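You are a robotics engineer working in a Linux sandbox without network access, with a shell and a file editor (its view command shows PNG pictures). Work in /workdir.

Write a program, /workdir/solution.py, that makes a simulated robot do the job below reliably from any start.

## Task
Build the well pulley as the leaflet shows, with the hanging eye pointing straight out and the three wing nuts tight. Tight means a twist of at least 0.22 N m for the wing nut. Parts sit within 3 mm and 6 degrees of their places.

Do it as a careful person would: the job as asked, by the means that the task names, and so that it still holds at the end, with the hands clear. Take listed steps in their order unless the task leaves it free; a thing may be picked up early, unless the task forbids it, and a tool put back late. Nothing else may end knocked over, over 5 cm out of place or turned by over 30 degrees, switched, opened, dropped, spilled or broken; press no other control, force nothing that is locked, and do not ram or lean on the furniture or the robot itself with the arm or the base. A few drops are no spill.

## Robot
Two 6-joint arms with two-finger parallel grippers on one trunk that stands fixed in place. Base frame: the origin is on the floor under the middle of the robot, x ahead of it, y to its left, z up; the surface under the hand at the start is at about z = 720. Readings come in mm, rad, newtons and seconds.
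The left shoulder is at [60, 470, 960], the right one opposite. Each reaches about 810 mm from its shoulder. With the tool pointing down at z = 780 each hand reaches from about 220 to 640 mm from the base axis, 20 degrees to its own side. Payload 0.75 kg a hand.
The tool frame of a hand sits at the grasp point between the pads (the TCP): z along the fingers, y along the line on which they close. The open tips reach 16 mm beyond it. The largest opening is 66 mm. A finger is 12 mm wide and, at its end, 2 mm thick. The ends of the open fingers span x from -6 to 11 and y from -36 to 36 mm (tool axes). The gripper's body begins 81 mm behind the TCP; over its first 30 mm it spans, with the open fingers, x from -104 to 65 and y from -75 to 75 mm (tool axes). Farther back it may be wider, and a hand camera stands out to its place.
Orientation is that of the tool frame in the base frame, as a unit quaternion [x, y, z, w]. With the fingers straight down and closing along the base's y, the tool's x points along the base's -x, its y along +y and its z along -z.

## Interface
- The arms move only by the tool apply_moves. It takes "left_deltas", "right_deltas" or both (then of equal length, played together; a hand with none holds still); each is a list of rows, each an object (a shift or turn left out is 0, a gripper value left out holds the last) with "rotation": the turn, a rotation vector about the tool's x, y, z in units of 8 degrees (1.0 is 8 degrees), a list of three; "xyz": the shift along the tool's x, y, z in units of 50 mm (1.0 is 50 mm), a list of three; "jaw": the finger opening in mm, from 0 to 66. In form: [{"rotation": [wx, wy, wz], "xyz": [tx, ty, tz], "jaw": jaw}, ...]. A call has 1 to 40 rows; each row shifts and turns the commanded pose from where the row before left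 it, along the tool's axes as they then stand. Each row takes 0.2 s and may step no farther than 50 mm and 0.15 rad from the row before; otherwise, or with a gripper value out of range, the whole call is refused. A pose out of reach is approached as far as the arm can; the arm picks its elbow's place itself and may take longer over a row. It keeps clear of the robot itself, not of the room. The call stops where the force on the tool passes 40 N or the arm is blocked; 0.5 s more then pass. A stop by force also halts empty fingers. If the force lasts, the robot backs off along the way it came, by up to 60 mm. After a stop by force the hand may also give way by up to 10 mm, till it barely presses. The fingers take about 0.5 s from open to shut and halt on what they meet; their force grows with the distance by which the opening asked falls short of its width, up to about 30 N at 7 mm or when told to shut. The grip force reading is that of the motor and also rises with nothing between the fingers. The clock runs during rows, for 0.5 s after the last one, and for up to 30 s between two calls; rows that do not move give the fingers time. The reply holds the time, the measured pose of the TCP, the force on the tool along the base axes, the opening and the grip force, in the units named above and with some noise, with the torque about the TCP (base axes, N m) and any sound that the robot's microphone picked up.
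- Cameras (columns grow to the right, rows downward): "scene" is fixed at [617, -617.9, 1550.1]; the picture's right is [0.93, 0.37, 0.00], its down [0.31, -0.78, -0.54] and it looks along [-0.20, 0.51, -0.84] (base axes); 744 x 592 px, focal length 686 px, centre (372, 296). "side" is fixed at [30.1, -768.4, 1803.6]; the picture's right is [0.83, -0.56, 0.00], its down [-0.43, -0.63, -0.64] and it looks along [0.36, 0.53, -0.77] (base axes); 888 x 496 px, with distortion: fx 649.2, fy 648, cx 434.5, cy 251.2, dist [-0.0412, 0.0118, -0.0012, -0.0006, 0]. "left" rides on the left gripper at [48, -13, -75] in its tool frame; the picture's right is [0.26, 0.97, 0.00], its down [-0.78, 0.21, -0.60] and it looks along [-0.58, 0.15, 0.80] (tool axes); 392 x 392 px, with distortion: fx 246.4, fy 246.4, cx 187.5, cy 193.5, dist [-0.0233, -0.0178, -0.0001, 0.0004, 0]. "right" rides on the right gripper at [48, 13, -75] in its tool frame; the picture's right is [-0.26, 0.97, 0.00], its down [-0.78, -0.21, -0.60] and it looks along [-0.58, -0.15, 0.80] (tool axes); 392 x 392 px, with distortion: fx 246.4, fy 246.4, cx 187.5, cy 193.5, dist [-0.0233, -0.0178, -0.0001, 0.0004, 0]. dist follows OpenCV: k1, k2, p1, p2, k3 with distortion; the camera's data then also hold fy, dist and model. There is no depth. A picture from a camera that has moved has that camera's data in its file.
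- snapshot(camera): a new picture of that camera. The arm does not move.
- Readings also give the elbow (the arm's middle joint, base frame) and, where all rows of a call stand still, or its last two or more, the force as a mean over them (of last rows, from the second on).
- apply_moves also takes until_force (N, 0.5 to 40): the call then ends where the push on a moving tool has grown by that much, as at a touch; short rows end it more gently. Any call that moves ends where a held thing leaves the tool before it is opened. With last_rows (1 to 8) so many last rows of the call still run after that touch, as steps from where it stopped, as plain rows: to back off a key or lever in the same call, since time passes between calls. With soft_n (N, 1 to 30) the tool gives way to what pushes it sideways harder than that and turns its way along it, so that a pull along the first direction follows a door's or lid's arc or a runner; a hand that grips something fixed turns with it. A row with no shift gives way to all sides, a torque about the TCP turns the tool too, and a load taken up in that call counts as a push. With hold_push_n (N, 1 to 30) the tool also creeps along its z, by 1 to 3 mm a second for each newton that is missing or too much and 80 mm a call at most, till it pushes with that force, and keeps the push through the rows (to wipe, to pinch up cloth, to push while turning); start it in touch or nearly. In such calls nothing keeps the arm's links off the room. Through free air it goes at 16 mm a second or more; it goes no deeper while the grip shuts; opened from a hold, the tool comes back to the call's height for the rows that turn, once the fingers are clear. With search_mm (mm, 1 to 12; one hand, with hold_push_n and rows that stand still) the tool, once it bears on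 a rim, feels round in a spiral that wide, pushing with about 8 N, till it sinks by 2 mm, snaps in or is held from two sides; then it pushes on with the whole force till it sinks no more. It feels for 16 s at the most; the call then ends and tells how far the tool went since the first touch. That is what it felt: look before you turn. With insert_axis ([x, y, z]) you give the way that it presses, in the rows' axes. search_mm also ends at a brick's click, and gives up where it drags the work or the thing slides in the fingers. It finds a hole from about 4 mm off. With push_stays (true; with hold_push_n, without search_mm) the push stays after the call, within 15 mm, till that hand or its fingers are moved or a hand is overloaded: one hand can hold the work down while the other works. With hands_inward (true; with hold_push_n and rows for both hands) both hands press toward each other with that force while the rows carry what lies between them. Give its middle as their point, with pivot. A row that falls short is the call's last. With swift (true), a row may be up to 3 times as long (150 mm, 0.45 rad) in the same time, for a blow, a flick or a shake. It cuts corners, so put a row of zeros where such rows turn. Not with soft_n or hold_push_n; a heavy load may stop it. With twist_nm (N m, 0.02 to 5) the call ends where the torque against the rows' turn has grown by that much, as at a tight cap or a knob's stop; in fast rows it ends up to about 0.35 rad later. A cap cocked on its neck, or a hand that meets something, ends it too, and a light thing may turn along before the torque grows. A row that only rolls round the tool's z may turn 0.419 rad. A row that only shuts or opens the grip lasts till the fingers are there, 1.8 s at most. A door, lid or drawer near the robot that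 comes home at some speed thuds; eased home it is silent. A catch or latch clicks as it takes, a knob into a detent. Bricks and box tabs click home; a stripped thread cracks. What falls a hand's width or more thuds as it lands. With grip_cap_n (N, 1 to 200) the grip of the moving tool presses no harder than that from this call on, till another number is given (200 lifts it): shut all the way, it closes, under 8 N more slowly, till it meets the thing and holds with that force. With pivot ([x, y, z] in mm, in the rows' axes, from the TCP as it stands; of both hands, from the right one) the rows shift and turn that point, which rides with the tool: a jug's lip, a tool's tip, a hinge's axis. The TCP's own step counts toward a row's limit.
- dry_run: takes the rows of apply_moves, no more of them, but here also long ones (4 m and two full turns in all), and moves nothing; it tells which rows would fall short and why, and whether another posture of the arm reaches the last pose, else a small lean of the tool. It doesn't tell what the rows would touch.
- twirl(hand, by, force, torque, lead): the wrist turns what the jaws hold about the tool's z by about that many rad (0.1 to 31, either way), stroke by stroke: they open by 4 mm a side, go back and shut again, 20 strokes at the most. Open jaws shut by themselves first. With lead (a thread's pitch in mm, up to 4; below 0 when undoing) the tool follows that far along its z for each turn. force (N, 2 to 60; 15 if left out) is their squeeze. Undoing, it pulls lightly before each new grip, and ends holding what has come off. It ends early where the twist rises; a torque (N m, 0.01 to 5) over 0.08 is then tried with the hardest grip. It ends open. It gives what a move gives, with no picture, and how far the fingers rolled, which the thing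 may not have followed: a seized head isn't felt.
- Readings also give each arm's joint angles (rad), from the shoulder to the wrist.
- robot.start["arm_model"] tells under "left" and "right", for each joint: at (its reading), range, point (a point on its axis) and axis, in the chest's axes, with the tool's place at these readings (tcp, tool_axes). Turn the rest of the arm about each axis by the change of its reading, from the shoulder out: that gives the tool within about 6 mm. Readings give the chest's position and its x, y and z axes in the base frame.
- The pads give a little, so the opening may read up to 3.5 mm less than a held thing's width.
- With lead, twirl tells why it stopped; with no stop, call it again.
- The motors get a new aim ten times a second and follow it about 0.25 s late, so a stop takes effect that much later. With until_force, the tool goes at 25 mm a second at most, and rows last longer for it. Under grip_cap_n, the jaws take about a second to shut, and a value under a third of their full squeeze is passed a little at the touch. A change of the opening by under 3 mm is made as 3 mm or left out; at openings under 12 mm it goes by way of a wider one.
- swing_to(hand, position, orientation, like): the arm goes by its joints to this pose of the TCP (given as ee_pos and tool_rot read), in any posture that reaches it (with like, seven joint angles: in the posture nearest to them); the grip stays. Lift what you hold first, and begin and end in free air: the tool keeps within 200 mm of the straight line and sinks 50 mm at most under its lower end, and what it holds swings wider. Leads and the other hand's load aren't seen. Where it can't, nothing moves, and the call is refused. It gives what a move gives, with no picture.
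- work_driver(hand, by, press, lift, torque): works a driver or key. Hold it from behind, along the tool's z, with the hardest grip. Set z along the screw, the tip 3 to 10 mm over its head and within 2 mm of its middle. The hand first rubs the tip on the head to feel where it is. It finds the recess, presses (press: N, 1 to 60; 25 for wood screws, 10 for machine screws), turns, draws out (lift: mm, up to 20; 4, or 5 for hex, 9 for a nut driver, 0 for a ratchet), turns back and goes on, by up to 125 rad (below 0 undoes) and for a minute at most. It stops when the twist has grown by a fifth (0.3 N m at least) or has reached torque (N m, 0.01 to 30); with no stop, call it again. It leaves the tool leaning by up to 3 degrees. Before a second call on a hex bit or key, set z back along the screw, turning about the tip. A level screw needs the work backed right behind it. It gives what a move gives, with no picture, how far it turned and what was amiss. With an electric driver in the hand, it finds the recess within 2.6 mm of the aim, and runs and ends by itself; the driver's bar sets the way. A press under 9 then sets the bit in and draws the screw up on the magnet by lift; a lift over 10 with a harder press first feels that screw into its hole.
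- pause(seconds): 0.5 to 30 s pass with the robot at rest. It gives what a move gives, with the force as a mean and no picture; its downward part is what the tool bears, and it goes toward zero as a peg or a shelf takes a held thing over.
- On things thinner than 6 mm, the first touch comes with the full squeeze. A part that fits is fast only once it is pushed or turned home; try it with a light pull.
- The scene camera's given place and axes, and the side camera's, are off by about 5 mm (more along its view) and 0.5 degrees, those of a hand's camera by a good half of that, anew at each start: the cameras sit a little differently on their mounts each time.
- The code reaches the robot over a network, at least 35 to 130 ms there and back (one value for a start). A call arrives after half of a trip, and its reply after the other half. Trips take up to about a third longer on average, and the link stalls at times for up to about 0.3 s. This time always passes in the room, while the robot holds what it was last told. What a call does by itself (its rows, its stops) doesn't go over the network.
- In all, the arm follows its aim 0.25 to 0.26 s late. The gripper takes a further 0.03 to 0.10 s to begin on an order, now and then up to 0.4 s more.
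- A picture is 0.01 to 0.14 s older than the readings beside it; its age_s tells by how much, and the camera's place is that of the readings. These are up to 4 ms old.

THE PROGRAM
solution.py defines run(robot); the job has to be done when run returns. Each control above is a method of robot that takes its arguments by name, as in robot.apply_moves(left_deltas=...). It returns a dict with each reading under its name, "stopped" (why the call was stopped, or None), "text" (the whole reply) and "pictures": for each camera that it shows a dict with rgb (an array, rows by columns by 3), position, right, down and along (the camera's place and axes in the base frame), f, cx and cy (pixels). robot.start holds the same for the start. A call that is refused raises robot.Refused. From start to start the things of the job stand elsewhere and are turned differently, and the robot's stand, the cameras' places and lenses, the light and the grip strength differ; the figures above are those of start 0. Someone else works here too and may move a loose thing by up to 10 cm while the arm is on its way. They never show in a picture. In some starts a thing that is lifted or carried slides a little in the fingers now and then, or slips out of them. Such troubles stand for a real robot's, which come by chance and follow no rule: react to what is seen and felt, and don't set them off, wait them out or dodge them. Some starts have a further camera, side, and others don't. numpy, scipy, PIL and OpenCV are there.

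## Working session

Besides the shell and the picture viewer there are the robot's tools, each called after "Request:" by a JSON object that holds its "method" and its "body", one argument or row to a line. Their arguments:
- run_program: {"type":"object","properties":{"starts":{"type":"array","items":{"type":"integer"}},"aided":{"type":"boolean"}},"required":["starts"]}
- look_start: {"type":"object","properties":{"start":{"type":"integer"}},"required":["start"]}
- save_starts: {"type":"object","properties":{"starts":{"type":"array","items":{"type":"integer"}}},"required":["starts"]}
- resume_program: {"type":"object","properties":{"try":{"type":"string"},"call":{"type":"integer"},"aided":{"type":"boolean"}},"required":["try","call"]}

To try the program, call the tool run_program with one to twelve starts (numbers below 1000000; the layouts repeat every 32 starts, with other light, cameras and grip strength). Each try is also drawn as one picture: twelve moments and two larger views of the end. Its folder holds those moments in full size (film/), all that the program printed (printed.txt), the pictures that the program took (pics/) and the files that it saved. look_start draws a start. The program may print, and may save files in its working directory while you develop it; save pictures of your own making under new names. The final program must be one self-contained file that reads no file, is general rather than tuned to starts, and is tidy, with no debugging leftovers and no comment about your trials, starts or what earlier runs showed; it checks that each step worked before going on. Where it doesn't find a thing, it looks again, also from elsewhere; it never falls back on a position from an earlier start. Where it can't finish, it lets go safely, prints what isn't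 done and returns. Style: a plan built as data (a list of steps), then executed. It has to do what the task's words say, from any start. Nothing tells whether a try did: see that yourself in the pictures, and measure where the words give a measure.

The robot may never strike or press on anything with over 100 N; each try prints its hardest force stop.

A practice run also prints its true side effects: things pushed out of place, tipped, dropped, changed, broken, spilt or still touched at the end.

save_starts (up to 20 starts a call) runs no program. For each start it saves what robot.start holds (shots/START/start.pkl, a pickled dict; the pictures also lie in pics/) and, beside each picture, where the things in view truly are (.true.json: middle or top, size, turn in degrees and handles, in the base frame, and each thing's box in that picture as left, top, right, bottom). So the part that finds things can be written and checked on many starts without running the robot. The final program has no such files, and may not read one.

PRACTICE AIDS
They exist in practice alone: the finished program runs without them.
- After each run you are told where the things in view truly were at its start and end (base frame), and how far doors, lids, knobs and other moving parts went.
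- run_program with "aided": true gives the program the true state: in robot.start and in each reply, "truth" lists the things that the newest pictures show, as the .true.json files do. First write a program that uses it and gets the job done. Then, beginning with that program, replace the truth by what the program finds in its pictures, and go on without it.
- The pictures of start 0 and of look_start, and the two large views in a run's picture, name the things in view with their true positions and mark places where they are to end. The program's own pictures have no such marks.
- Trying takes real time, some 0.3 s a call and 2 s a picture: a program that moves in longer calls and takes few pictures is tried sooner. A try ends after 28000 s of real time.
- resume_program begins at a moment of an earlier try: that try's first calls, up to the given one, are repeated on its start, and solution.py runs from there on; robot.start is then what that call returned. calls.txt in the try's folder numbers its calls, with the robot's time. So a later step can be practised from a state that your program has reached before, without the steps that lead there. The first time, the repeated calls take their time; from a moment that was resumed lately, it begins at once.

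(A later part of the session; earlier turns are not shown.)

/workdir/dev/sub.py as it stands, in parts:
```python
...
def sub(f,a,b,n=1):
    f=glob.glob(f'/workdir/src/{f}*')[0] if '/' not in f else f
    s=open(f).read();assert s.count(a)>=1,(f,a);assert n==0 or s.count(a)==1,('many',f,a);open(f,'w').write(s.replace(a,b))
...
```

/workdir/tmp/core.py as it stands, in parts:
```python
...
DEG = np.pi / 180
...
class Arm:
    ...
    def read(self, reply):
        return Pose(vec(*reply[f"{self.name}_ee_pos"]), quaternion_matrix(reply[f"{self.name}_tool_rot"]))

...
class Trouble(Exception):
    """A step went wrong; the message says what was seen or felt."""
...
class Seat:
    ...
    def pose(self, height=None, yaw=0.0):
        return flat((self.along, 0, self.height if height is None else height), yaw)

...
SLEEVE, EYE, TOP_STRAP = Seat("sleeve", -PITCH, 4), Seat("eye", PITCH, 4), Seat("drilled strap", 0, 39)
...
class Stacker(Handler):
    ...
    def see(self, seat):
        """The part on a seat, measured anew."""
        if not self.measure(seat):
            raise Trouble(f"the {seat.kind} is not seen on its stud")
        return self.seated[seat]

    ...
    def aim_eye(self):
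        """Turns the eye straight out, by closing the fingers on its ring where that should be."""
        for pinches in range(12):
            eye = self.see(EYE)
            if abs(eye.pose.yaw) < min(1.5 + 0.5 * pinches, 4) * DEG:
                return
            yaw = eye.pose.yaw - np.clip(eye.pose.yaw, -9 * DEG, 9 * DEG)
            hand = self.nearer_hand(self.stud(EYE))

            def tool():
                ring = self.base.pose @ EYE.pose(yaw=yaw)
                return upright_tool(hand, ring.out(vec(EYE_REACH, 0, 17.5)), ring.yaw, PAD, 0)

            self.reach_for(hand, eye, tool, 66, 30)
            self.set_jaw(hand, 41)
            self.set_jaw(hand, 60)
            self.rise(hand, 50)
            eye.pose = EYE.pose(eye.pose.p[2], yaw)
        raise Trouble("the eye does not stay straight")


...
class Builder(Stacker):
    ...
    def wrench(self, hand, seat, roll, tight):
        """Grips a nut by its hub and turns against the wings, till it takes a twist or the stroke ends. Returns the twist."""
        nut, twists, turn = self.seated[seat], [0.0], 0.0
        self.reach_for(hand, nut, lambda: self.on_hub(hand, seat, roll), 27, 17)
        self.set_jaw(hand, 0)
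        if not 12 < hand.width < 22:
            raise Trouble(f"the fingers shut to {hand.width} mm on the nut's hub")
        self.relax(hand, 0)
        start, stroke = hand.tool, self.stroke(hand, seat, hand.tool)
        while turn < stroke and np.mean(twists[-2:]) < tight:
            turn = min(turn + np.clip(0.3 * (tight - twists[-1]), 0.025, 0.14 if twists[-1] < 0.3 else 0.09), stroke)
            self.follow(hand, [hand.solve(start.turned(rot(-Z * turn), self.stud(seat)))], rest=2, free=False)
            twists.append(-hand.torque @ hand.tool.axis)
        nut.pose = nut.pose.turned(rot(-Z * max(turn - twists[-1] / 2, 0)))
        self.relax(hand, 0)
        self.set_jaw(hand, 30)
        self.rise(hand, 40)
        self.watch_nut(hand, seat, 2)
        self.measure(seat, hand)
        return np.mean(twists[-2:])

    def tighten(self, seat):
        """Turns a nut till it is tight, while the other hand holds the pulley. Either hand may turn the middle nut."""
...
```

```bash
cd /workdir; ls runs | tail -20; cat dev/harness.py | head -80; grep -n -i "twist\|wrench\|stopp\|did not" runs/034_start378/log.txt | tail -60
```

```text
032_start337
032_start340
032_start341
032_start348
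033_start324
033_start330
033_start340
033_start341
033_start343
033_start345
033_start348
033_start352
034_start348
034_start355
034_start360
034_start363
034_start364
034_start365
034_start375
034_start378
# development harness: imported by the throw-away solution.py
import pickle,os,time,sys,io
import core
from core import *
np.set_printoptions(precision=1,suppress=True,linewidth=200)
KIND={'rubber work mat':('mat',2),'small parts board':('parts board',12),'wheel board':('wheel board',9),'studded strap':('studded strap',28),'drilled strap':('drilled strap',2),'nylon washer':('washer',2),'brass bush':('bush',13),'spacer sleeve':('sleeve',18),'pulley wheel':('wheel',13),'hanging eye':('eye',0),'wing nut':('nut',10),'leaflet':('leaflet',0)}
class Spy:
    """counts calls and logs replies"""
    def __init__(s,robot,n=0):
        s.r=robot;s.start=robot.start;s.Refused=robot.Refused;s.n=n;s.log=[]
    def __getattr__(s,k):
        f=getattr(s.r,k)
        def g(**kw):
            r=f(**kw);s.n+=1
            s.log.append((s.n,k,kw,{a:b for a,b in r.items() if a not in('pictures','text')}))
            if any(w in r['text'] for w in('heard','sound','microphone')) and LOG: log('   SOUND',s.n,r['text'][-120:].replace('\n',' '))
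            if 'truth' in r: s.truth=r['truth']
            return r
        return g
class P(pickle.Pickler):
    def persistent_id(s,o):
        for k,v in SHAPES.items():
            if o is v: return k
        if isinstance(o,Spy): return '@robot'
class U(pickle.Unpickler):
    robot=None
    def persistent_load(s,k): return s.robot if k=='@robot' else SHAPES[k]
def save(rig,name,*extra):
    with open(f'cp_{name}.pkl','wb') as f: P(f).dump((rig.robot.n,rig,extra))
    print('checkpoint',name,'call',rig.robot.n)
def load(path,robot=None):
    u=U(open(path,'rb'));u.robot=Spy(robot) if robot else None
    n,rig,extra=u.load()
    if robot: rig.robot.n=n
    return (rig,*extra)
def truth_things(robot):
    seen={}
    return [t for t in robot.start['truth'] if t['name'] in KIND]
def from_truth(robot,cls=None):
    robot=Spy(robot);T=truth_things(robot)
    rig=(cls or Rig)(robot,[KIND[t['name']][0] for t in T])
    for th,t in zip(rig.tracker.things,T):
        if t['tilt']>1: continue
        p=vec(*t['centre']);p[2]=t['foot_top_z'][0] if t['tilt']==0 else p[2]-KIND[t['name']][1]
        if th.kind=='leaflet': p=p-rot(Z*t['yaw']*DEG)@Y*96.5
        rig.tracker.put(th,flat(p,t['yaw']*DEG),(1,1,.1,.001,.001,.01) if t['tilt']==0 else (1,1,1,.02,.02,.02))
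    return rig
def kind(rig,k): return [t for t in rig.tracker.things if t.kind==k]
def overlay(v,pairs,z=2,roi=None,mask=False):
    im=cv2.resize(v.rgb,None,fx=z,fy=z,interpolation=cv2.INTER_CUBIC)
    if mask: im[cv2.resize(v.free,im.shape[1::-1],interpolation=0)==0,2]=120
    for i,(sh,p) in enumerate(pairs):
        e=edges_in(v,sh,p,[x for j,x in enumerate(pairs) if j!=i])
        for x,y in np.rint((e.pixels+.5)*z-.5).astype(int):
            if x>=0 and y>=0: im[y:y+1,x:x+2]=(0,255,0)
    if roi is not None:
        c,h=roi;u=np.clip(np.rint(v.pixels(np.array(c,float))*z).astype(int),h,np.array(im.shape[1::-1])-h);im=im[u[1]-h:u[1]+h,u[0]-h:u[0]+h]
    return im
def tile(ims,n,f='/workdir/tmp/a.png'):
    h=max(i.shape[0] for i in ims);w=max(i.shape[1] for i in ims)
    W=np.zeros((h*((len(ims)+n-1)//n),w*n,3),np.uint8)
    for i,im in enumerate(ims): W[i//n*h:i//n*h+im.shape[0],i%n*w:i%n*w+im.shape[1]]=im
    cv2.imwrite(f,W[...,::-1])
SHOTS=[]
def shot(rig,hand,things=None,fit=True):
    v=rig.look(hand,things) if fit else rig.view(hand)
    pairs=[(t.kind,rig.where(t)) for t in rig.tracker.known()]
    v._ridges=None;del v.colour
    SHOTS.append((v,pairs,hand.tool))
    return v
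def dump(rig):
    pickle.dump((SHOTS,rig.robot.log),open('shots.pkl','wb'))
def tr(rig,name): return [(t['centre'],t['yaw'],t['tilt']) for t in rig.robot.truth if name in t['name']]
def joint_move(rig,hand,goal,**kw):
    q=hand.solve(goal);assert hand.reaches(q),q
    n=np.abs((q-hand.q)*vec(550,550,400,200,200,150)).max()/28
    rig.follow(hand,[hand.q+(q-hand.q)*s for s in eased(n)],**kw)

import copy,builtins,traceback
LOG=None;T0=time.time()
112:[614|136]   roll 23 q5 0.46 T0.06 w22.5 stopped in row 23 (right hand): the torque grew by the amount asked; the commanded pose is now the measured one
149:[812|176]   roll 23 q5 1.18 T0.01 w23.4 stopped in row 29 (right hand): the torque grew by the amount asked; the commanded pose is now the measured one
191:[1041|220]   roll 23 q5 0.72 T-0.04 w22.8 stopped in row 25 (left hand): the torque grew by the amount asked; the commanded pose is now the measured one
202:[1127|233]   wrench 75.0 right tilt 0 -3/-0.11/4/14 -2/0.00/-1/14 5/0.17/-4/14 13/0.20/-5/14 20/0.30/-7/14 28/0.26/-7/14 36/0.32/-4/15 41/0.41/-8/15 46/0.35/-9/15 51/0.44/-7/15 56/0.49/-8/15 61/0.55/-7/15 66/0.53/-7/15 71/0.60/-4/15 76/0.66/-7/15 81/0.67/-3/15 86/0.73/-8/15 91/0.78/-7/15 96/0.76/-3/15 101/0.80/-6/15 106/0.85/-6/15 111/0.68/-7/15 116/0.82/3/16 122/0.69/3/16 127/0.65/-4/16 132/0.62/-3/16 137/0.65/-5/16 142/0.85/-3/16 147/0.88/4/16 151/1.04/8/16 153/0.96/7/16 154/0.88/8/16 153/0.28/-4/15 studded strap [402 -17 752] y-95 t0 s0.40 TRUE[401 -20 753] y-95 t0
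203:[1154|236]   wrench 75.0 right tilt 0 -49/-0.08/-2/14 -48/-0.04/2/14 -41/0.24/-1/14 -33/0.26/2/14 -27/0.63/4/15 -22/0.70/2/16 -17/0.75/3/16 -11/0.68/5/16 -6/0.65/5/15 -1/0.74/4/16 2/1.24/6/17 1/0.85/7/17 studded strap [402 -17 752] y-95 t0 s0.59 TRUE[401 -19 753] y-96 t0
204:[1154|236] TROUBLE  the right hand did not get there: stopped in row 2 (right hand): the force on the tool passed its limit at 40 N (the readings are from after the stop); the commanded pose is now the measured one t1772 cpu104 wall3068
212:[1215|248]   wrench 75.0 right tilt 0 -25/-0.10/7/14 -24/-0.08/-3/14 -17/0.24/-3/14 -9/0.29/2/14 -3/0.66/3/15 1/0.92/-4/17 3/1.48/3/17 1/0.65/2/16 studded strap [402 -15 752] y-97 t0 s0.83 TRUE[401 -18 753] y-97 t0
213:[1215|248] The nut has taken a twist of 1.20 N m. t1882 cpu108 wall3483
221:[1292|258]   wrench -75.0 left tilt 0 171/-0.05/2/14 171/-0.06/-5/14 163/0.09/-3/14 155/0.08/1/14 147/0.09/0/14 139/0.14/2/14 131/0.07/-4/14 123/0.15/2/14 115/0.14/0/14 107/0.15/1/14 99/0.16/1/14 91/0.20/2/14 83/0.18/2/14 75/0.17/3/14 67/0.27/-3/14 59/0.20/-0/14 51/0.22/2/14 43/0.19/2/14 35/0.24/2/14 27/0.21/3/14 19/0.23/2/15 12/0.32/2/15 12/0.13/-3/15 studded strap [402 -15 752] y-97 t0 s0.83 TRUE[401 -17 753] y-97 t0
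224:[1324|263]   wrench -75.0 left tilt 2 30/-0.01/6/14 30/-0.05/-2/14 23/0.23/3/14 15/0.25/-5/14 7/0.29/-4/15 -1/0.37/-6/15 -5/0.41/-6/15 -10/0.39/-7/15 -16/0.39/-6/15 -19/0.77/-4/16 -23/1.18/3/17 -23/1.43/-2/17 -21/0.80/-0/16 studded strap [402 -13 752] y-97 t0 s0.50 TRUE[401 -16 753] y-98 t0
225:[1324|263] The nut has taken a twist of 1.31 N m. t2026 cpu113 wall4323
233:[1399|273]   wrench 0 right tilt 0 37/-0.06/3/14 37/-0.04/-4/14 44/0.07/-8/14 49/0.03/-0/14 55/0.08/-3/14 60/0.08/-6/14 67/0.06/-5/14 72/0.07/-6/14 78/0.04/-6/14 84/0.05/-4/14 90/0.01/-5/14 97/0.04/-4/14 103/0.06/-4/14 109/0.07/-8/14 115/0.04/-6/14 121/0.04/-7/14 127/0.06/-4/14 133/0.04/-6/14 139/0.05/-7/14 145/0.06/-6/14 151/0.09/-10/14 156/0.08/-11/14 161/0.10/-7/14 166/0.17/-8/14 169/0.15/0/14 169/0.03/-7/14 studded strap [403 -14 752] y-97 t0 s0.79 TRUE[402 -16 753] y-98 t0
238:[1462|281]   wrench 0 left tilt 5 122/-0.07/4/14 122/-0.01/-1/14 115/0.16/-4/14 111/0.22/2/14 107/0.24/3/14 105/0.27/3/14 102/0.26/-4/14 100/0.21/6/14 96/0.27/2/15 94/0.29/7/15 91/0.31/4/15 90/0.34/6/15 88/0.42/7/15 87/0.38/-0/15 86/0.40/-6/15 84/0.38/2/15 83/0.38/2/15 81/0.41/2/15 80/0.44/2/15 80/0.15/4/15 studded strap [403 -14 752] y-98 t0 s0.86 TRUE[402 -16 753] y-98 t0
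239:[1462|281] The nut has taken a twist of 0.40 N m. t2228 cpu118 wall5275
```

```bash
cd /workdir; cat dev/sub.py; ls dev; cat exp/full.py
```

```text
import glob
def sub(f,a,b,n=1):
    f=glob.glob(f'/workdir/src/{f}*')[0] if '/' not in f else f
    s=open(f).read();assert s.count(a)>=1,(f,a);assert n==0 or s.count(a)==1,('many',f,a);open(f,'w').write(s.replace(a,b))
def cut(f,a,b,new):
    "replace from the start of a up to the start of b"
    f=glob.glob(f'/workdir/src/{f}*')[0] if '/' not in f else f
    s=open(f).read();i=s.index(a);j=s.index(b,i+1) if b else len(s);open(f,'w').write(s[:i]+new+s[j:])
an1.py
build.py
cal1.py
col.py
e1.py
e2.py
e3.py
ed1.py
ed10.py
ed2.py
ed3.py
ed4.py
ed5.py
ed6.py
ed7.py
ed8.py
ed9.py
f1.py
f2.py
f3.py
f4.py
fit0.py
harness.py
joints.py
kin.py
lib.py
mk.sh
offline.py
ortho0.py
q.py
q2.py
q20.py
q21.py
q22.py
q23.py
q24.py
q25.py
q26.py
q27.py
q28.py
q29.py
q3.py
q30.py
q31.py
q32.py
q33.py
q34.py
q35.py
q36.py
q37.py
q38.py
q39.py
q4.py
q40.py
q41.py
q42.py
q43.py
q44.py
q45.py
q46.py
q47.py
q48.py
q49.py
q5.py
q50.py
q51.py
q52.py
q53.py
q54.py
q55.py
q56.py
q57.py
q6.py
q7.py
q8.py
r39.sh
ramp.py
rv.py
shapefit.py
sub.py
t.py
t1.py
vis0.py
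def run(robot): dev_run(robot)
```

```bash
cd /workdir; grep -h "wrench \|TROUBLE.*force" runs/034_start363/log.txt | cut -c1-700; echo; for d in runs/03[234]_start*; do grep -h "wrench -\?75" $d/log.txt 2>/dev/null | sed -e 's/ studded strap.*//' | awk '{s="";for(i=NF-5;i<=NF;i++){split($i,a,"/");s=s" "a[2]"/"a[4]};print s}' | grep " 1\.[0-9]" ; done
```

```text
[1113|238]   wrench 75.0 right tilt 1 -159/-0.05/5/14 -159/-0.01/-2/14 -152/0.22/-6/14 -143/0.22/-6/14 -135/0.28/2/14 -127/0.28/2/15 -119/0.30/2/15 -114/0.39/1/15 -110/0.34/2/15 -105/0.46/1/15 -100/0.49/5/15 -94/0.41/5/15 -89/0.39/6/15 -84/0.48/4/15 -79/0.49/1/15 -74/0.48/4/15 -69/0.54/5/16 -63/0.41/5/15 -58/0.44/5/15 -53/0.46/6/15 -48/0.45/5/15 -43/0.61/10/15 -38/0.66/8/15 -35/0.99/8/15 -31/0.70/6/16 -27/0.94/8/16 -22/0.65/9/16 -18/0.96/8/16 -16/1.00/5/16 -13/0.98/6/16 -11/0.91/14/16 -7/1.16/5/16 -5/0.97/6/16 -4/1.08/8/16 -4/0.26/-2/15 studded strap [401 -65 752] y-100 t0 s0.87 TRUE[401 -66 753] y-100 t0
[1148|243]   wrench 75.0 right tilt 1 -27/-0.03/-2/14 -27/-0.06/0/14 -19/0.24/-0/14 -11/0.25/2/14 -5/0.63/-0/15 -1/1.04/4/16 0/1.03/5/16 1/1.12/8/16 3/1.10/9/16 5/1.02/7/16 7/0.83/9/16 14/0.51/7/16 19/0.86/13/15 23/0.71/10/16 27/0.93/11/18 28/1.68/12/18 27/0.62/-0/18 studded strap [400 -64 752] y-101 t0 s0.92 TRUE[400 -65 753] y-101 t0
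[1220|253]   wrench -75.0 left tilt 2 165/-0.03/2/14 165/-0.03/-2/14 158/0.08/-5/14 149/0.11/-5/14 141/0.04/-2/14 133/0.10/1/14 125/0.15/2/14 117/0.12/0/14 109/0.16/-0/14 100/0.18/2/14 93/0.16/3/14 85/0.20/-2/14 76/0.21/1/14 68/0.24/0/14 61/0.24/-1/14 53/0.28/1/14 45/0.27/0/14 37/0.34/0/14 32/0.33/8/14 27/0.32/-5/14 22/0.31/-0/14 17/0.36/0/14 12/0.38/1/14 7/0.36/-7/15 6/0.40/-6/15 6/0.10/-6/14 studded strap [399 -63 752] y-101 t0 s0.87 TRUE[399 -65 753] y-101 t0
[1249|256]   wrench -75.0 left tilt 2 14/0.10/0/14 14/0.03/2/14 7/0.21/-6/14 -1/0.35/-6/15 -6/0.37/-4/15 -11/0.37/3/15 -16/0.49/2/15 -20/0.66/2/16 -25/0.99/7/17 -26/1.34/10/18 -23/0.56/2/16 studded strap [399 -64 752] y-101 t0 s0.75 TRUE[399 -64 753] y-103 t0
[1249|256] TROUBLE  the left hand did not get there: stopped in row 1 (left hand): the force on the tool passed its limit at 40 N (the readings are from after the stop); the commanded pose is now the measured one t1961 cpu117 wall3899
[1325|268]   wrench -75.0 left tilt 3 1/-0.02/-2/14 1/-0.03/0/14 -6/0.17/-2/14 -15/0.18/-5/14 -21/0.72/-6/15 -24/1.35/-6/15 -24/1.66/-6/15 -23/0.37/-6/15 studded strap [400 -62 752] y-104 t0 s0.76 TRUE[399 -63 753] y-105 t0
[1416|281]   wrench 0 left tilt 11 -51/-0.00/7/15 -51/-0.03/-0/15 -58/0.05/-3/15 -65/0.05/-3/15 -72/0.06/-4/15 -78/0.06/-3/15 -85/0.00/-7/15 -92/0.04/6/15 -99/0.05/3/14 -106/0.04/-6/14 -113/0.03/4/14 -119/0.03/4/14 -122/0.08/-4/14 -122/0.02/-3/14 studded strap [398 -61 752] y-105 t0 s0.79 TRUE[398 -62 753] y-105 t0
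[1453|286]   wrench 0 left tilt 11 69/-0.07/-0/14 69/-0.08/-1/14 61/0.04/1/14 54/0.01/0/14 47/0.02/-5/14 39/0.02/-4/14 32/-0.00/2/14 24/-0.04/3/14 16/-0.02/11/14 9/0.03/1/14 5/0.13/3/14 5/0.02/1/14 studded strap [397 -61 752] y-104 t0 s0.76 TRUE[396 -61 753] y-105 t0
[1493|291]   wrench 0 left tilt 13 18/-0.06/3/14 18/-0.04/-1/14 11/0.14/-3/14 6/0.19/-4/14 2/0.19/-7/14 -1/0.18/-5/14 -6/0.16/-9/14 -10/0.23/-10/15 -13/0.21/3/15 -16/0.25/-9/15 -20/0.21/-7/15 -23/0.27/-9/15 -25/0.26/2/15 -27/0.28/0/15 -29/0.34/-10/15 -31/0.37/-9/15 -32/0.29/2/15 -34/0.38/0/15 -36/0.43/2/15 -35/0.22/-7/15 studded strap [399 -61 752] y-105 t0 s0.80 TRUE[398 -62 753] y-105 t0

 0.85/16 1.08/16 0.73/16 0.81/16 0.86/16 0.29/15
 1.00/16 1.18/16 1.12/16 0.93/16 1.54/17 0.72/16
 0.36/15 0.36/15 0.45/15 1.26/16 1.42/16 0.32/15
 1.06/16 0.97/16 1.06/16 1.08/16 1.05/16 0.38/15
 1.19/16 1.14/16 1.04/16 1.22/16 1.16/16 0.40/15
 0.42/15 0.42/15 0.41/15 1.15/16 1.38/16 0.44/15
 0.93/16 0.93/16 1.10/16 1.04/16 0.85/16 0.31/15
 1.10/17 1.06/17 1.09/17 1.14/17 1.31/17 0.62/16
 0.47/15 0.44/15 1.00/16 1.30/16 1.27/17 0.58/16
 1.13/16 1.07/16 0.98/16 1.17/16 1.15/16 0.41/15
 0.65/15 0.84/16 0.87/19 1.24/20 1.51/20 0.80/18
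 0.96/15 0.98/15 0.98/15 0.82/15 1.14/15 0.20/15
 0.62/15 1.10/15 0.87/15 1.23/15 1.05/15 0.25/15
 0.37/15 0.42/15 0.49/15 1.28/15 1.09/16 0.57/16
 0.98/16 0.91/16 1.16/16 0.97/16 1.08/16 0.26/15
 0.51/16 0.86/15 0.71/16 0.93/18 1.68/18 0.62/18
 0.37/15 0.49/15 0.66/16 0.99/17 1.34/18 0.56/16
 0.17/14 0.18/14 0.72/15 1.35/15 1.66/15 0.37/15
 1.03/16 0.87/16 1.05/16 0.96/16 0.97/16 0.19/15
 0.75/18 0.90/19 0.94/21 1.30/22 1.17/23 0.36/23
 0.40/15 0.35/15 0.39/15 0.91/15 1.51/16 0.16/15
 1.05/16 1.05/16 1.04/16 1.07/16 0.85/16 0.30/15
 0.58/16 0.63/16 0.73/17 1.32/18 1.53/18 0.55/17
 0.36/15 0.40/15 0.52/15 1.33/16 1.38/16 0.38/15
 0.98/16 1.03/16 0.99/16 0.73/16 0.73/17 0.45/16
 0.73/18 0.78/18 0.70/19 1.15/20 1.38/20 0.56/20
 0.62/17 0.72/18 1.06/19 1.10/20 1.27/20 0.41/19
 0.85/16 0.88/16 1.04/16 0.96/16 0.88/16 0.28/15
 0.75/16 0.68/16 0.65/15 0.74/16 1.24/17 0.85/17
 0.24/14 0.29/14 0.66/15 0.92/17 1.48/17 0.65/16
 0.39/15 0.39/15 0.77/16 1.18/17 1.43/17 0.80/16
```

```bash
cd /workdir/dev; cp -r ../src ../tmp/src_before_final; python3 - <<'E'
from sub import *
sub('p9b','''        nut, twists, turn = self.seated[seat], [0.0], 0.0
''','''        def taken():
            """The readings are noisy, so one alone counts for less than the mean of two."""
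            return max(np.mean(twists[-2:]), twists[-1] - 0.08)

        nut, twists, turn = self.seated[seat], [0.0], 0.0
''')
sub('p9b','while turn < stroke and np.mean(twists[-2:]) < tight:','while turn < stroke and taken() < tight:')
sub('p9b','        return np.mean(twists[-2:])\n\n    def tighten','        return taken()\n\n    def tighten')
sub('p9a','''        for pinches in range(12):
            eye = self.see(EYE)
            if abs(eye.pose.yaw) < min(1.5 + 0.5 * pinches, 4) * DEG:
                return
''','''        askew = []
        for pinches in range(12):
            eye = self.see(EYE)
            askew.append(abs(eye.pose.yaw) / DEG)
            if askew[-1] < min(1.5 + 0.5 * pinches, 4):
                return
            if pinches > 1 and askew[-1] > max(askew[-3] - 1.5, 4):
                raise Trouble("the eye does not turn on its stud")
''')
E
cat ../src/p*.py > ../tmp/core.py; cd ..; python3 dev/build.py; python3 -c "import ast;ast.parse(open('solution.py').read())"; python3 -m pyflakes solution.py 2>&1 | head; sed -n 1,60p solution.py; awk 'length>135' solution.py | wc -l; awk '{print length}' solution.py | sort -n | tail -3
```

```text
python3.13: No module named pyflakes
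"""Builds the well pulley with two arms.

The hand cameras fit the outlines of known shapes. One Kalman filter holds the places of all things and the
errors of both arms, so that every picture also calibrates the arm that took it. Lengths are in mm, angles in rad.
"""
import os

os.environ.setdefault("OPENBLAS_NUM_THREADS", "1")

from contextlib import suppress
from copy import copy
from dataclasses import dataclass
from functools import cached_property

import cv2
import numpy as np
from scipy.spatial import ConvexHull, cKDTree

cv2.setNumThreads(1)

# ---------------------------------------------------------------------------------------------------- geometry

DEG = np.pi / 180
X, Y, Z = np.eye(3)
TABLE = 720.0
norm = np.linalg.norm


def vec(*values):
    return np.array(values, float)


def unit(v):
    return v / np.maximum(norm(v, axis=-1, keepdims=True), 1e-12)


def cross(a, b):
    return a[..., [1, 2, 0]] * b[..., [2, 0, 1]] - a[..., [2, 0, 1]] * b[..., [1, 2, 0]]


def skew(v):
    return np.array([[0, -v[2], v[1]], [v[2], 0, -v[0]], [-v[1], v[0], 0]])


def rot(v):
    """The rotation matrix of a rotation vector."""
    return cv2.Rodrigues(np.array(v, float))[0]


def rotvec(R):
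    """The rotation vector of a rotation matrix."""
    w = vec(R[2, 1] - R[1, 2], R[0, 2] - R[2, 0], R[1, 0] - R[0, 1]) / 2
    sine, cosine = norm(w), (np.trace(R) - 1) / 2
    if sine < 1e-4:
        return w if cosine > 0 else cv2.Rodrigues(R)[0].ravel()
    return w * np.arctan2(sine, cosine) / sine


def wrap(angle, period=2 * np.pi):
    return (angle + period / 2) % period - period / 2
0
133
133
134
```

```bash
cd /workdir; cat src/p7_scout.py
```

```text
KINDS = ["mat", "parts board", "wheel board", "leaflet", "studded strap", "drilled strap", "wheel", "eye", "washer",
         "washer", "bush", "sleeve", "nut", "nut", "nut"]
HOMES = {"mat": KINDS[4:5], "wheel board": KINDS[5:7], "parts board": KINDS[7:]}
# Places from which the left hand surveys the table (the right one mirrors them): x, y, yaw and tilt in degrees.
RASTERS = [[(410, 430, -10, -5), (440, 290, 30, -5), (320, 270, -20, -5), (320, 110, 10, -5), (440, 120, -30, -5),
            (390, 150, -25, 22)],
           [(310, 430, 20, -5), (450, 380, -50, -10), (380, 250, 0, 10), (450, 190, 50, -10), (340, 40, -10, 5),
            (420, 60, 0, 22)]]
WORK_AREA = vec(250, -540), vec(690, 520)
LOW_LEVELS, HIGH_LEVELS = (1, 8, 16), (25, 35, 47)
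LARGE = ("studded strap", "drilled strap", "wheel")
FLAT = vec(1.5, 1.5, 0.1, 0.1, 0.1, 1.5)     # how free a thing is in its shifts and turns while it rests
PLAIN = 0.12        # the merit from which a sighting counts


class Scout(Rig):
    """Moves the hands about the room and finds the things in it."""

    def __init__(self, robot):
        super().__init__(robot, KINDS)
        self.mat, self.parts_board, self.wheel_board, self.leaflet, self.base = self.tracker.things[:5]
        self.shunned = []
        self.places = [Z * 0]     # where parts have been seen for sure
        self.refuted = []         # and where a closer look has shown none
        self.overviews = 0
        self.helper = None        # a hand that keeps its place while the other one works

    def other(self, hand):
        return self.left if hand is self.right else self.right

    def all(self, kind):
        return [thing for thing in self.tracker.things if thing.kind == kind]

    def held(self, hand):
        return next((thing for thing in self.tracker.known() if thing.holder is hand), None)

    def with_parts(self, thing):
        return [thing] + [part for part in self.tracker.known() if part.holder is thing]

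    def support(self, thing):
        """How much of the outline of a thing and the parts on it the last pictures bore out, as far as they showed it."""
        parts = self.with_parts(thing)
        return (1 + sum(part.shown * part.support for part in parts)) / (1 + sum(part.shown for part in parts))

    def refit(self, views, thing, doubts, good=0.45):
        """Fits pictures with ever more doubt about a thing till the fit is good, and keeps the best. Returns its support."""
        before, fits = self.tracker.state(), []
        for doubt in doubts:
            self.tracker.restore(before)
            self.tracker.doubt(thing, doubt)
            self.tracker.update(views)
            fits.append((self.support(thing) - 0.04 * len(fits), self.tracker.state()))
            if self.support(thing) > good:
                break
        self.tracker.restore(max(fits, key=lambda fit: fit[0])[1])
        return self.support(thing)

    def others(self, but):
        """The known things, but for one and what it carries."""
        return [thing for thing in self.tracker.known() if but is None or but not in (thing, thing.holder)]

    def room(self, *without):
        """The known things. Beyond them to both sides, the table is taken to be cluttered."""
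        pairs = [(thing.shape, self.where(thing)) for thing in self.tracker.known()
                 if not isinstance(thing.holder, Hand) and thing not in without]
        pairs.append((SHAPES["stand"], flat(Z * TABLE)))
        if self.helper:
            tool = self.helper.tool
            pairs += [(BODY, tool)] + [(shape, tool @ flat(Y * side * self.helper.width / 2)) for side, shape in FINGERS.items()]
        for side, board in ((1, self.wheel_board), (-1, self.parts_board)):
            if board.pose is not None:
                edge = max(side * board.pose.p[1] + 90, *(side * place[1] for place in self.places)) + 110
                pairs.append((SHAPES["clutter"], flat((board.pose.p[0] + 200, side * edge, TABLE), np.pi * (side < 0))))
        return Room(pairs, self.shunned)

    # Moving about

    def go(self, hand, q, jaw=None):
        thing = self.held(hand)
        # At full reach the shoulder barely lifts the studded strap, so that is carried low and slowly.
        care = {"clearance": 4, "pace": 8} if thing is self.base else {}
        self.follow(hand, plan_way(hand, self.room(), q, thing and (thing.shape, thing.pose), **care), jaw)

    def park(self, hand):
        home = vec(0.25 if hand is self.right else -0.25, -0.25, 2.0, 0, 1.35, 0)
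        if np.abs(hand.q - home).max() > 0.15:
            self.go(hand, home)

    def travel(self, hand, tool, jaw=None):
        """Takes a hand to a pose in free air or to a little short of it, with the other one out of the way unless it helps."""
        if not self.helper:
            self.park(self.other(hand))
        postures = (hand.solve(tool.shifted(-level(heading(tool.p - hand.shoulder)) * short)) for short in range(0, 13, 3))
        q = next(filter(hand.reaches, postures), None)
        try:
            if q is None:
                raise Trouble(f"the {hand.name} hand cannot reach {tool.p.round()}")
            self.go(hand, q, jaw)
        except Trouble:
            self.shunned.append(tool)
            raise

    def rise(self, hand, height):
        """Lifts a hand straight up, and draws it in where the arm would come out straight."""
        goal = hand.tool.shifted(Z * height)
        for _ in range(12):
            if hand.reaches(hand.solve(goal)):
                break
            goal = goal.shifted(-Z * height / 20 - 2 * level(hand.q[0]))
        self.straight(hand, goal, 6)
        if hand.tool.p[2] < goal.p[2] - 8:
            self.straight(hand, goal, 6)

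    # Finding

    def look_at(self, points, distance, but=None, hands=None):
        """Pictures of some points, each from another side; they also correct what is known of the other things."""
        views, sights = [], []
        for point in points:
            hand, tool, sight = plan_look(hands or self.hands.values(), self.room(but), point, distance, sights[-2:])
            if hand is not None:
                self.travel(hand, tool, None if self.held(hand) else 66)
                views.append(self.look(hand, self.others(but)))
                sights.append(sight)
        return views

    def look_over(self, centre, but=None):
        """Pictures of the table about a place, each time from other sides."""
        middle, turn = vec(*centre[:2], TABLE + 10), 0.6 * self.overviews
        self.overviews += 1
        return self.look_at([middle + 100 * level(turn + angle * DEG) for angle in (-135, -45, 45, 135)] + [middle], 215, but)

    def raster(self, number):
        views = []
        for hand, side in ((self.left, 1), (self.right, -1)):
            for x, y, yaw, tilt in RASTERS[number % len(RASTERS)]:
                self.travel(hand, Pose(vec(x, side * y, 930), hand_axes(side * yaw * DEG, tilt * DEG)), 66)
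                views.append(self.view(hand))
        return views

    def balance(self, views):
        """Balances the colours of each camera and of its views by the table, which is most of what is bright in them."""
        for hand in self.hands.values():
            own = [view for view in views if view.name == hand.name]
            pixels = np.vstack([view.rgb[::4, ::4].reshape(-1, 3) for view in own])
            gains = TABLE_COLOUR / np.median(pixels[pixels.mean(1) > np.percentile(pixels.mean(1), 65)], 0)
            hand.gains = hand.gains * gains
            for view in own:
                view.develop(view.rgb, gains)

    def search(self, views, low, high, cell, but=None, on_top=False):
        """A search that passes over the known things; on_top, it also takes in what lies on the large parts."""
        grounds = [thing.pose.out(thing.shape.solids[0]) for thing in self.tracker.known() if thing.kind in GROUNDS]
        search = Search(views, low, high, cell, grounds=grounds, lit=but is not None and but.dark)
        for thing in self.others(but):
            if on_top and thing.kind in LARGE:
                search.taken.append((thing.shape, self.where(thing)))
            elif thing.kind not in GROUNDS and not isinstance(thing.holder, Hand):
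                search.cover(thing.shape, self.where(thing))
        return search

    def find_grounds(self, views):
        """Finds the boards, which calibrate the arms, and then the leaflet and the mat."""
        def accept(thing, sighting, least, doubt):
            if sighting.merit < least:
                raise Trouble(f"the {thing.kind} is not to be seen")
            self.tracker.put(thing, sighting.pose, vec(doubt, doubt, 0.1, 0.001, 0.001, doubt / 180))

        def fit(thing, hand, least, rough=False):
            self.tracker.update([view for view in views if view.name == hand.name], [thing], rough)
            if thing.support < least:
                raise Trouble(f"the pictures do not agree on where the {thing.kind} is")

        search = Search(views, *WORK_AREA, 4, 60)
        for board, hand, span in ((self.parts_board, self.right, (-500, -50)), (self.wheel_board, self.left, (50, 500))):
            accept(board, search.find_ground(board.kind, *span), 0.3, 20)
            fit(board, hand, 0.6, rough=True)
        self.tracker.update(views, [])
        accept(self.leaflet, find_leaflet(views), 0.7, 0)
        search = Search(views, *WORK_AREA, 4, 60)
        search.cover(self.leaflet.shape, self.leaflet.pose)
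        accept(self.mat, search.find_ground("mat", -200, 200), 0.3, 8)
        for hand in (self.right, self.left):
            fit(self.mat, hand, 0.5)
        self.tracker.update(views, [])
        accept(self.leaflet, find_leaflet(views), 0.7, 0)

    def adopt(self, thing, pose, views, freedom=1):
        """Starts to track a thing that has been sighted. A small one that seems about to stand on the ground does so."""
        spread, view = vec(1, 1, 1, *[1.2 / thing.shape.radius] * 3), min(views, key=lambda view: norm(view.pose.p - pose.p))
        if thing.shape.radius < 30 and min(pose.tilt, np.pi - pose.tilt * (thing.kind != "nut")) < 22 * DEG:
            top = pose.out(Z * thing.shape.corners[:, 2].max() * (pose.axis[2] > 0))
            pose, spread[3:5] = pose.turned(swing(pose.axis, Z * np.sign(pose.axis[2])), top), 0.015
            corners = pose.out(thing.shape.corners)
            foot = corners[corners[:, 2] < corners[:, 2].min() + 1]
            rise = min(self.room(thing).height(foot) - foot[:, 2], key=abs)
            if abs(rise) < 8:
                pose, spread[2] = pose.shifted((top - view.pose.p) * rise / (top - view.pose.p)[2]), 0.3
        if thing is self.base:
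            pose = pose @ flat(Z * 0, np.pi * (pose.yaw > 0))
            if self.on_mat(pose):
                pose, spread[2:5] = flat((*pose.p[:2], TABLE + 5), pose.yaw), (0.1, 0.001, 0.001)
        self.tracker.put(thing, pose, spread * freedom, seen_by=view)

    def on_mat(self, pose):
        ends = self.mat.pose.into(pose.out(np.outer((-PITCH, PITCH), X)))
        return bool(np.all(np.abs(ends[:, :2]) < (132, 75)) and pose.tilt < 3 * DEG and pose.p[2] < TABLE + 8.5)

    def find_parts(self, things, views, low, high, levels=LOW_LEVELS):
        """Searches pictures for those of some things that are missing."""
        search = self.search(views, low, high, 1.5)
        for kind in dict.fromkeys(thing.kind for thing in things):
            missing = [thing for thing in things if thing.kind == kind and thing.pose is None]
            for sighting in search.sightings(kind, 2 * len(missing) + 3, levels) if missing else []:
                if missing and sighting.merit > PLAIN and not overlaps(kind, sighting.pose, search.taken):
                    self.adopt(missing.pop(), sighting.pose, views)
                    search.cover(SHAPES[kind], sighting.pose)
                    self.places.append(sighting.pose.p)

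    def survey(self):
        """Finds the mat, the boards, the leaflet and the parts about them."""
        for number in range(3):
            views = self.raster(number)
            self.balance(views)
            saved = self.tracker.state()
            try:
                self.find_grounds(views)
                break
            except Trouble:
                self.tracker.restore(saved)
                if number == 2:
                    raise
        for home, kinds in HOMES.items():
            centre, things = self.all(home)[0].pose.p, [thing for thing in self.tracker.things if thing.kind in kinds]
            near = views + (self.look_over(centre) if home == "parts board" else [])
            self.tracker.update(views, [])
            self.find_parts(things, near, centre - (165, 165, 0), centre + (165, 165, 0))
            for thing in things:
                thing.lost_at = centre
        for thing in self.tracker.things:
            # A part that is still missing is looked for again when its turn comes.
            with suppress(Trouble):
                if thing.pose is None:
                    self.locate(thing)

    def lose(self, thing):
        thing.lost_at = self.where(thing).out(thing.shape.centre)
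        thing.pose = thing.holder = None

    def inspect(self, thing):
        """Looks closely where a loose thing is thought to be, and takes its pose anew. False if it isn't there."""
        expected, centre, radius = thing.pose, thing.pose.out(thing.shape.centre), thing.shape.radius
        lowest = thing.pose.out(thing.shape.corners)[:, 2].min() - TABLE
        on_top = any(other.shape.distance(self.where(other).into(centre[None]))[0] < min(radius, 25)
                     for other in self.others(thing) if other.kind in LARGE)
        views, dim = [], thing.dark and self.mat.shape.distance(self.mat.pose.into(vec(*centre[:2], TABLE)[None]))[0] < 5
        for count in (2, 1):
            views += self.look_at([centre] * (len(views) + count), 130 + radius, thing)[len(views):]
            if not views:
                break
            search = self.search(views, centre - 23, centre + 23, 0.75 if radius < 30 else 1.5, thing, on_top)
            found = search.sightings(thing.kind, 4, [max(lowest + change, 0) for change in (-4, 1)], leaning=True)
            found = [sighting for sighting in found[:2] + [search.refine(thing.kind, expected)] if sighting.merit > 0.7 * PLAIN]
            # Black on the mat shows so faintly that it has to be taken to rest there.
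            resting = search.sightings(thing.kind, 5, [5], freedom=FLAT) if dim else []
            before, fits = self.tracker.state(), []
            for sighting, freedom, margin in ([(each, 1, 0.1 if each.merit > PLAIN else 0.3) for each in found]
                                              + [(each, FLAT, 0.17) for each in resting]):
                self.adopt(thing, sighting.pose, views, freedom)
                self.tracker.update(views, [thing])
                if thing.support > thing.least_support + margin:
                    fits.append((thing.support + sighting.merit, self.tracker.state()))
                self.tracker.restore(before)
            if fits:
                self.tracker.restore(max(fits, key=lambda fit: fit[0])[1])
                self.places.append(thing.pose.p)
                return True
        self.lose(thing)
        return False

    def candidates(self, thing, views, area, last):
        """Sightings of a missing thing: the plain ones as they are found, and then the best of the faint ones."""
        def promise(sighting):
            place = sighting.pose.out(thing.shape.centre)
            remote = norm(place - last) > 220 and all(ground.shape.distance(ground.pose.into(place[None]))[0] > 80
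                                                      for ground in (self.mat, self.parts_board, self.wheel_board))
            return sighting.merit - 0.4 * PLAIN * sum(norm(place - other) < 12 for other in self.refuted) - remote

        faint = []
        for levels, on_top in ((LOW_LEVELS, False), (HIGH_LEVELS, True), (LOW_LEVELS, True)):
            found = sorted(self.search(views, *area, 1.5, thing, on_top).sightings(thing.kind, 9, levels), key=promise)
            for _ in range(2):
                if found and promise(found[-1]) > PLAIN:
                    yield found.pop()
            faint += found
        for _ in range(3):
            faint.sort(key=promise)
            if faint and promise(faint[-1]) > 0.3 * PLAIN:
                yield faint.pop()

    def locate(self, thing):
        """Makes sure where a loose thing is: where it was last seen, near there or anywhere on the table."""
        if thing.pose is not None and self.inspect(thing):
            return
        last = thing.lost_at
        for number in range(3):
            views = self.raster(number) if number else self.look_over(last)
            for sighting in self.candidates(thing, views, WORK_AREA if number else (last - 165, last + 165), last):
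                self.adopt(thing, sighting.pose, views)
                if self.inspect(thing):
                    return
                self.refuted.append(sighting.pose.out(thing.shape.centre))
        thing.lost_at = last
        raise Trouble(f"the {thing.kind} is nowhere to be seen")
```

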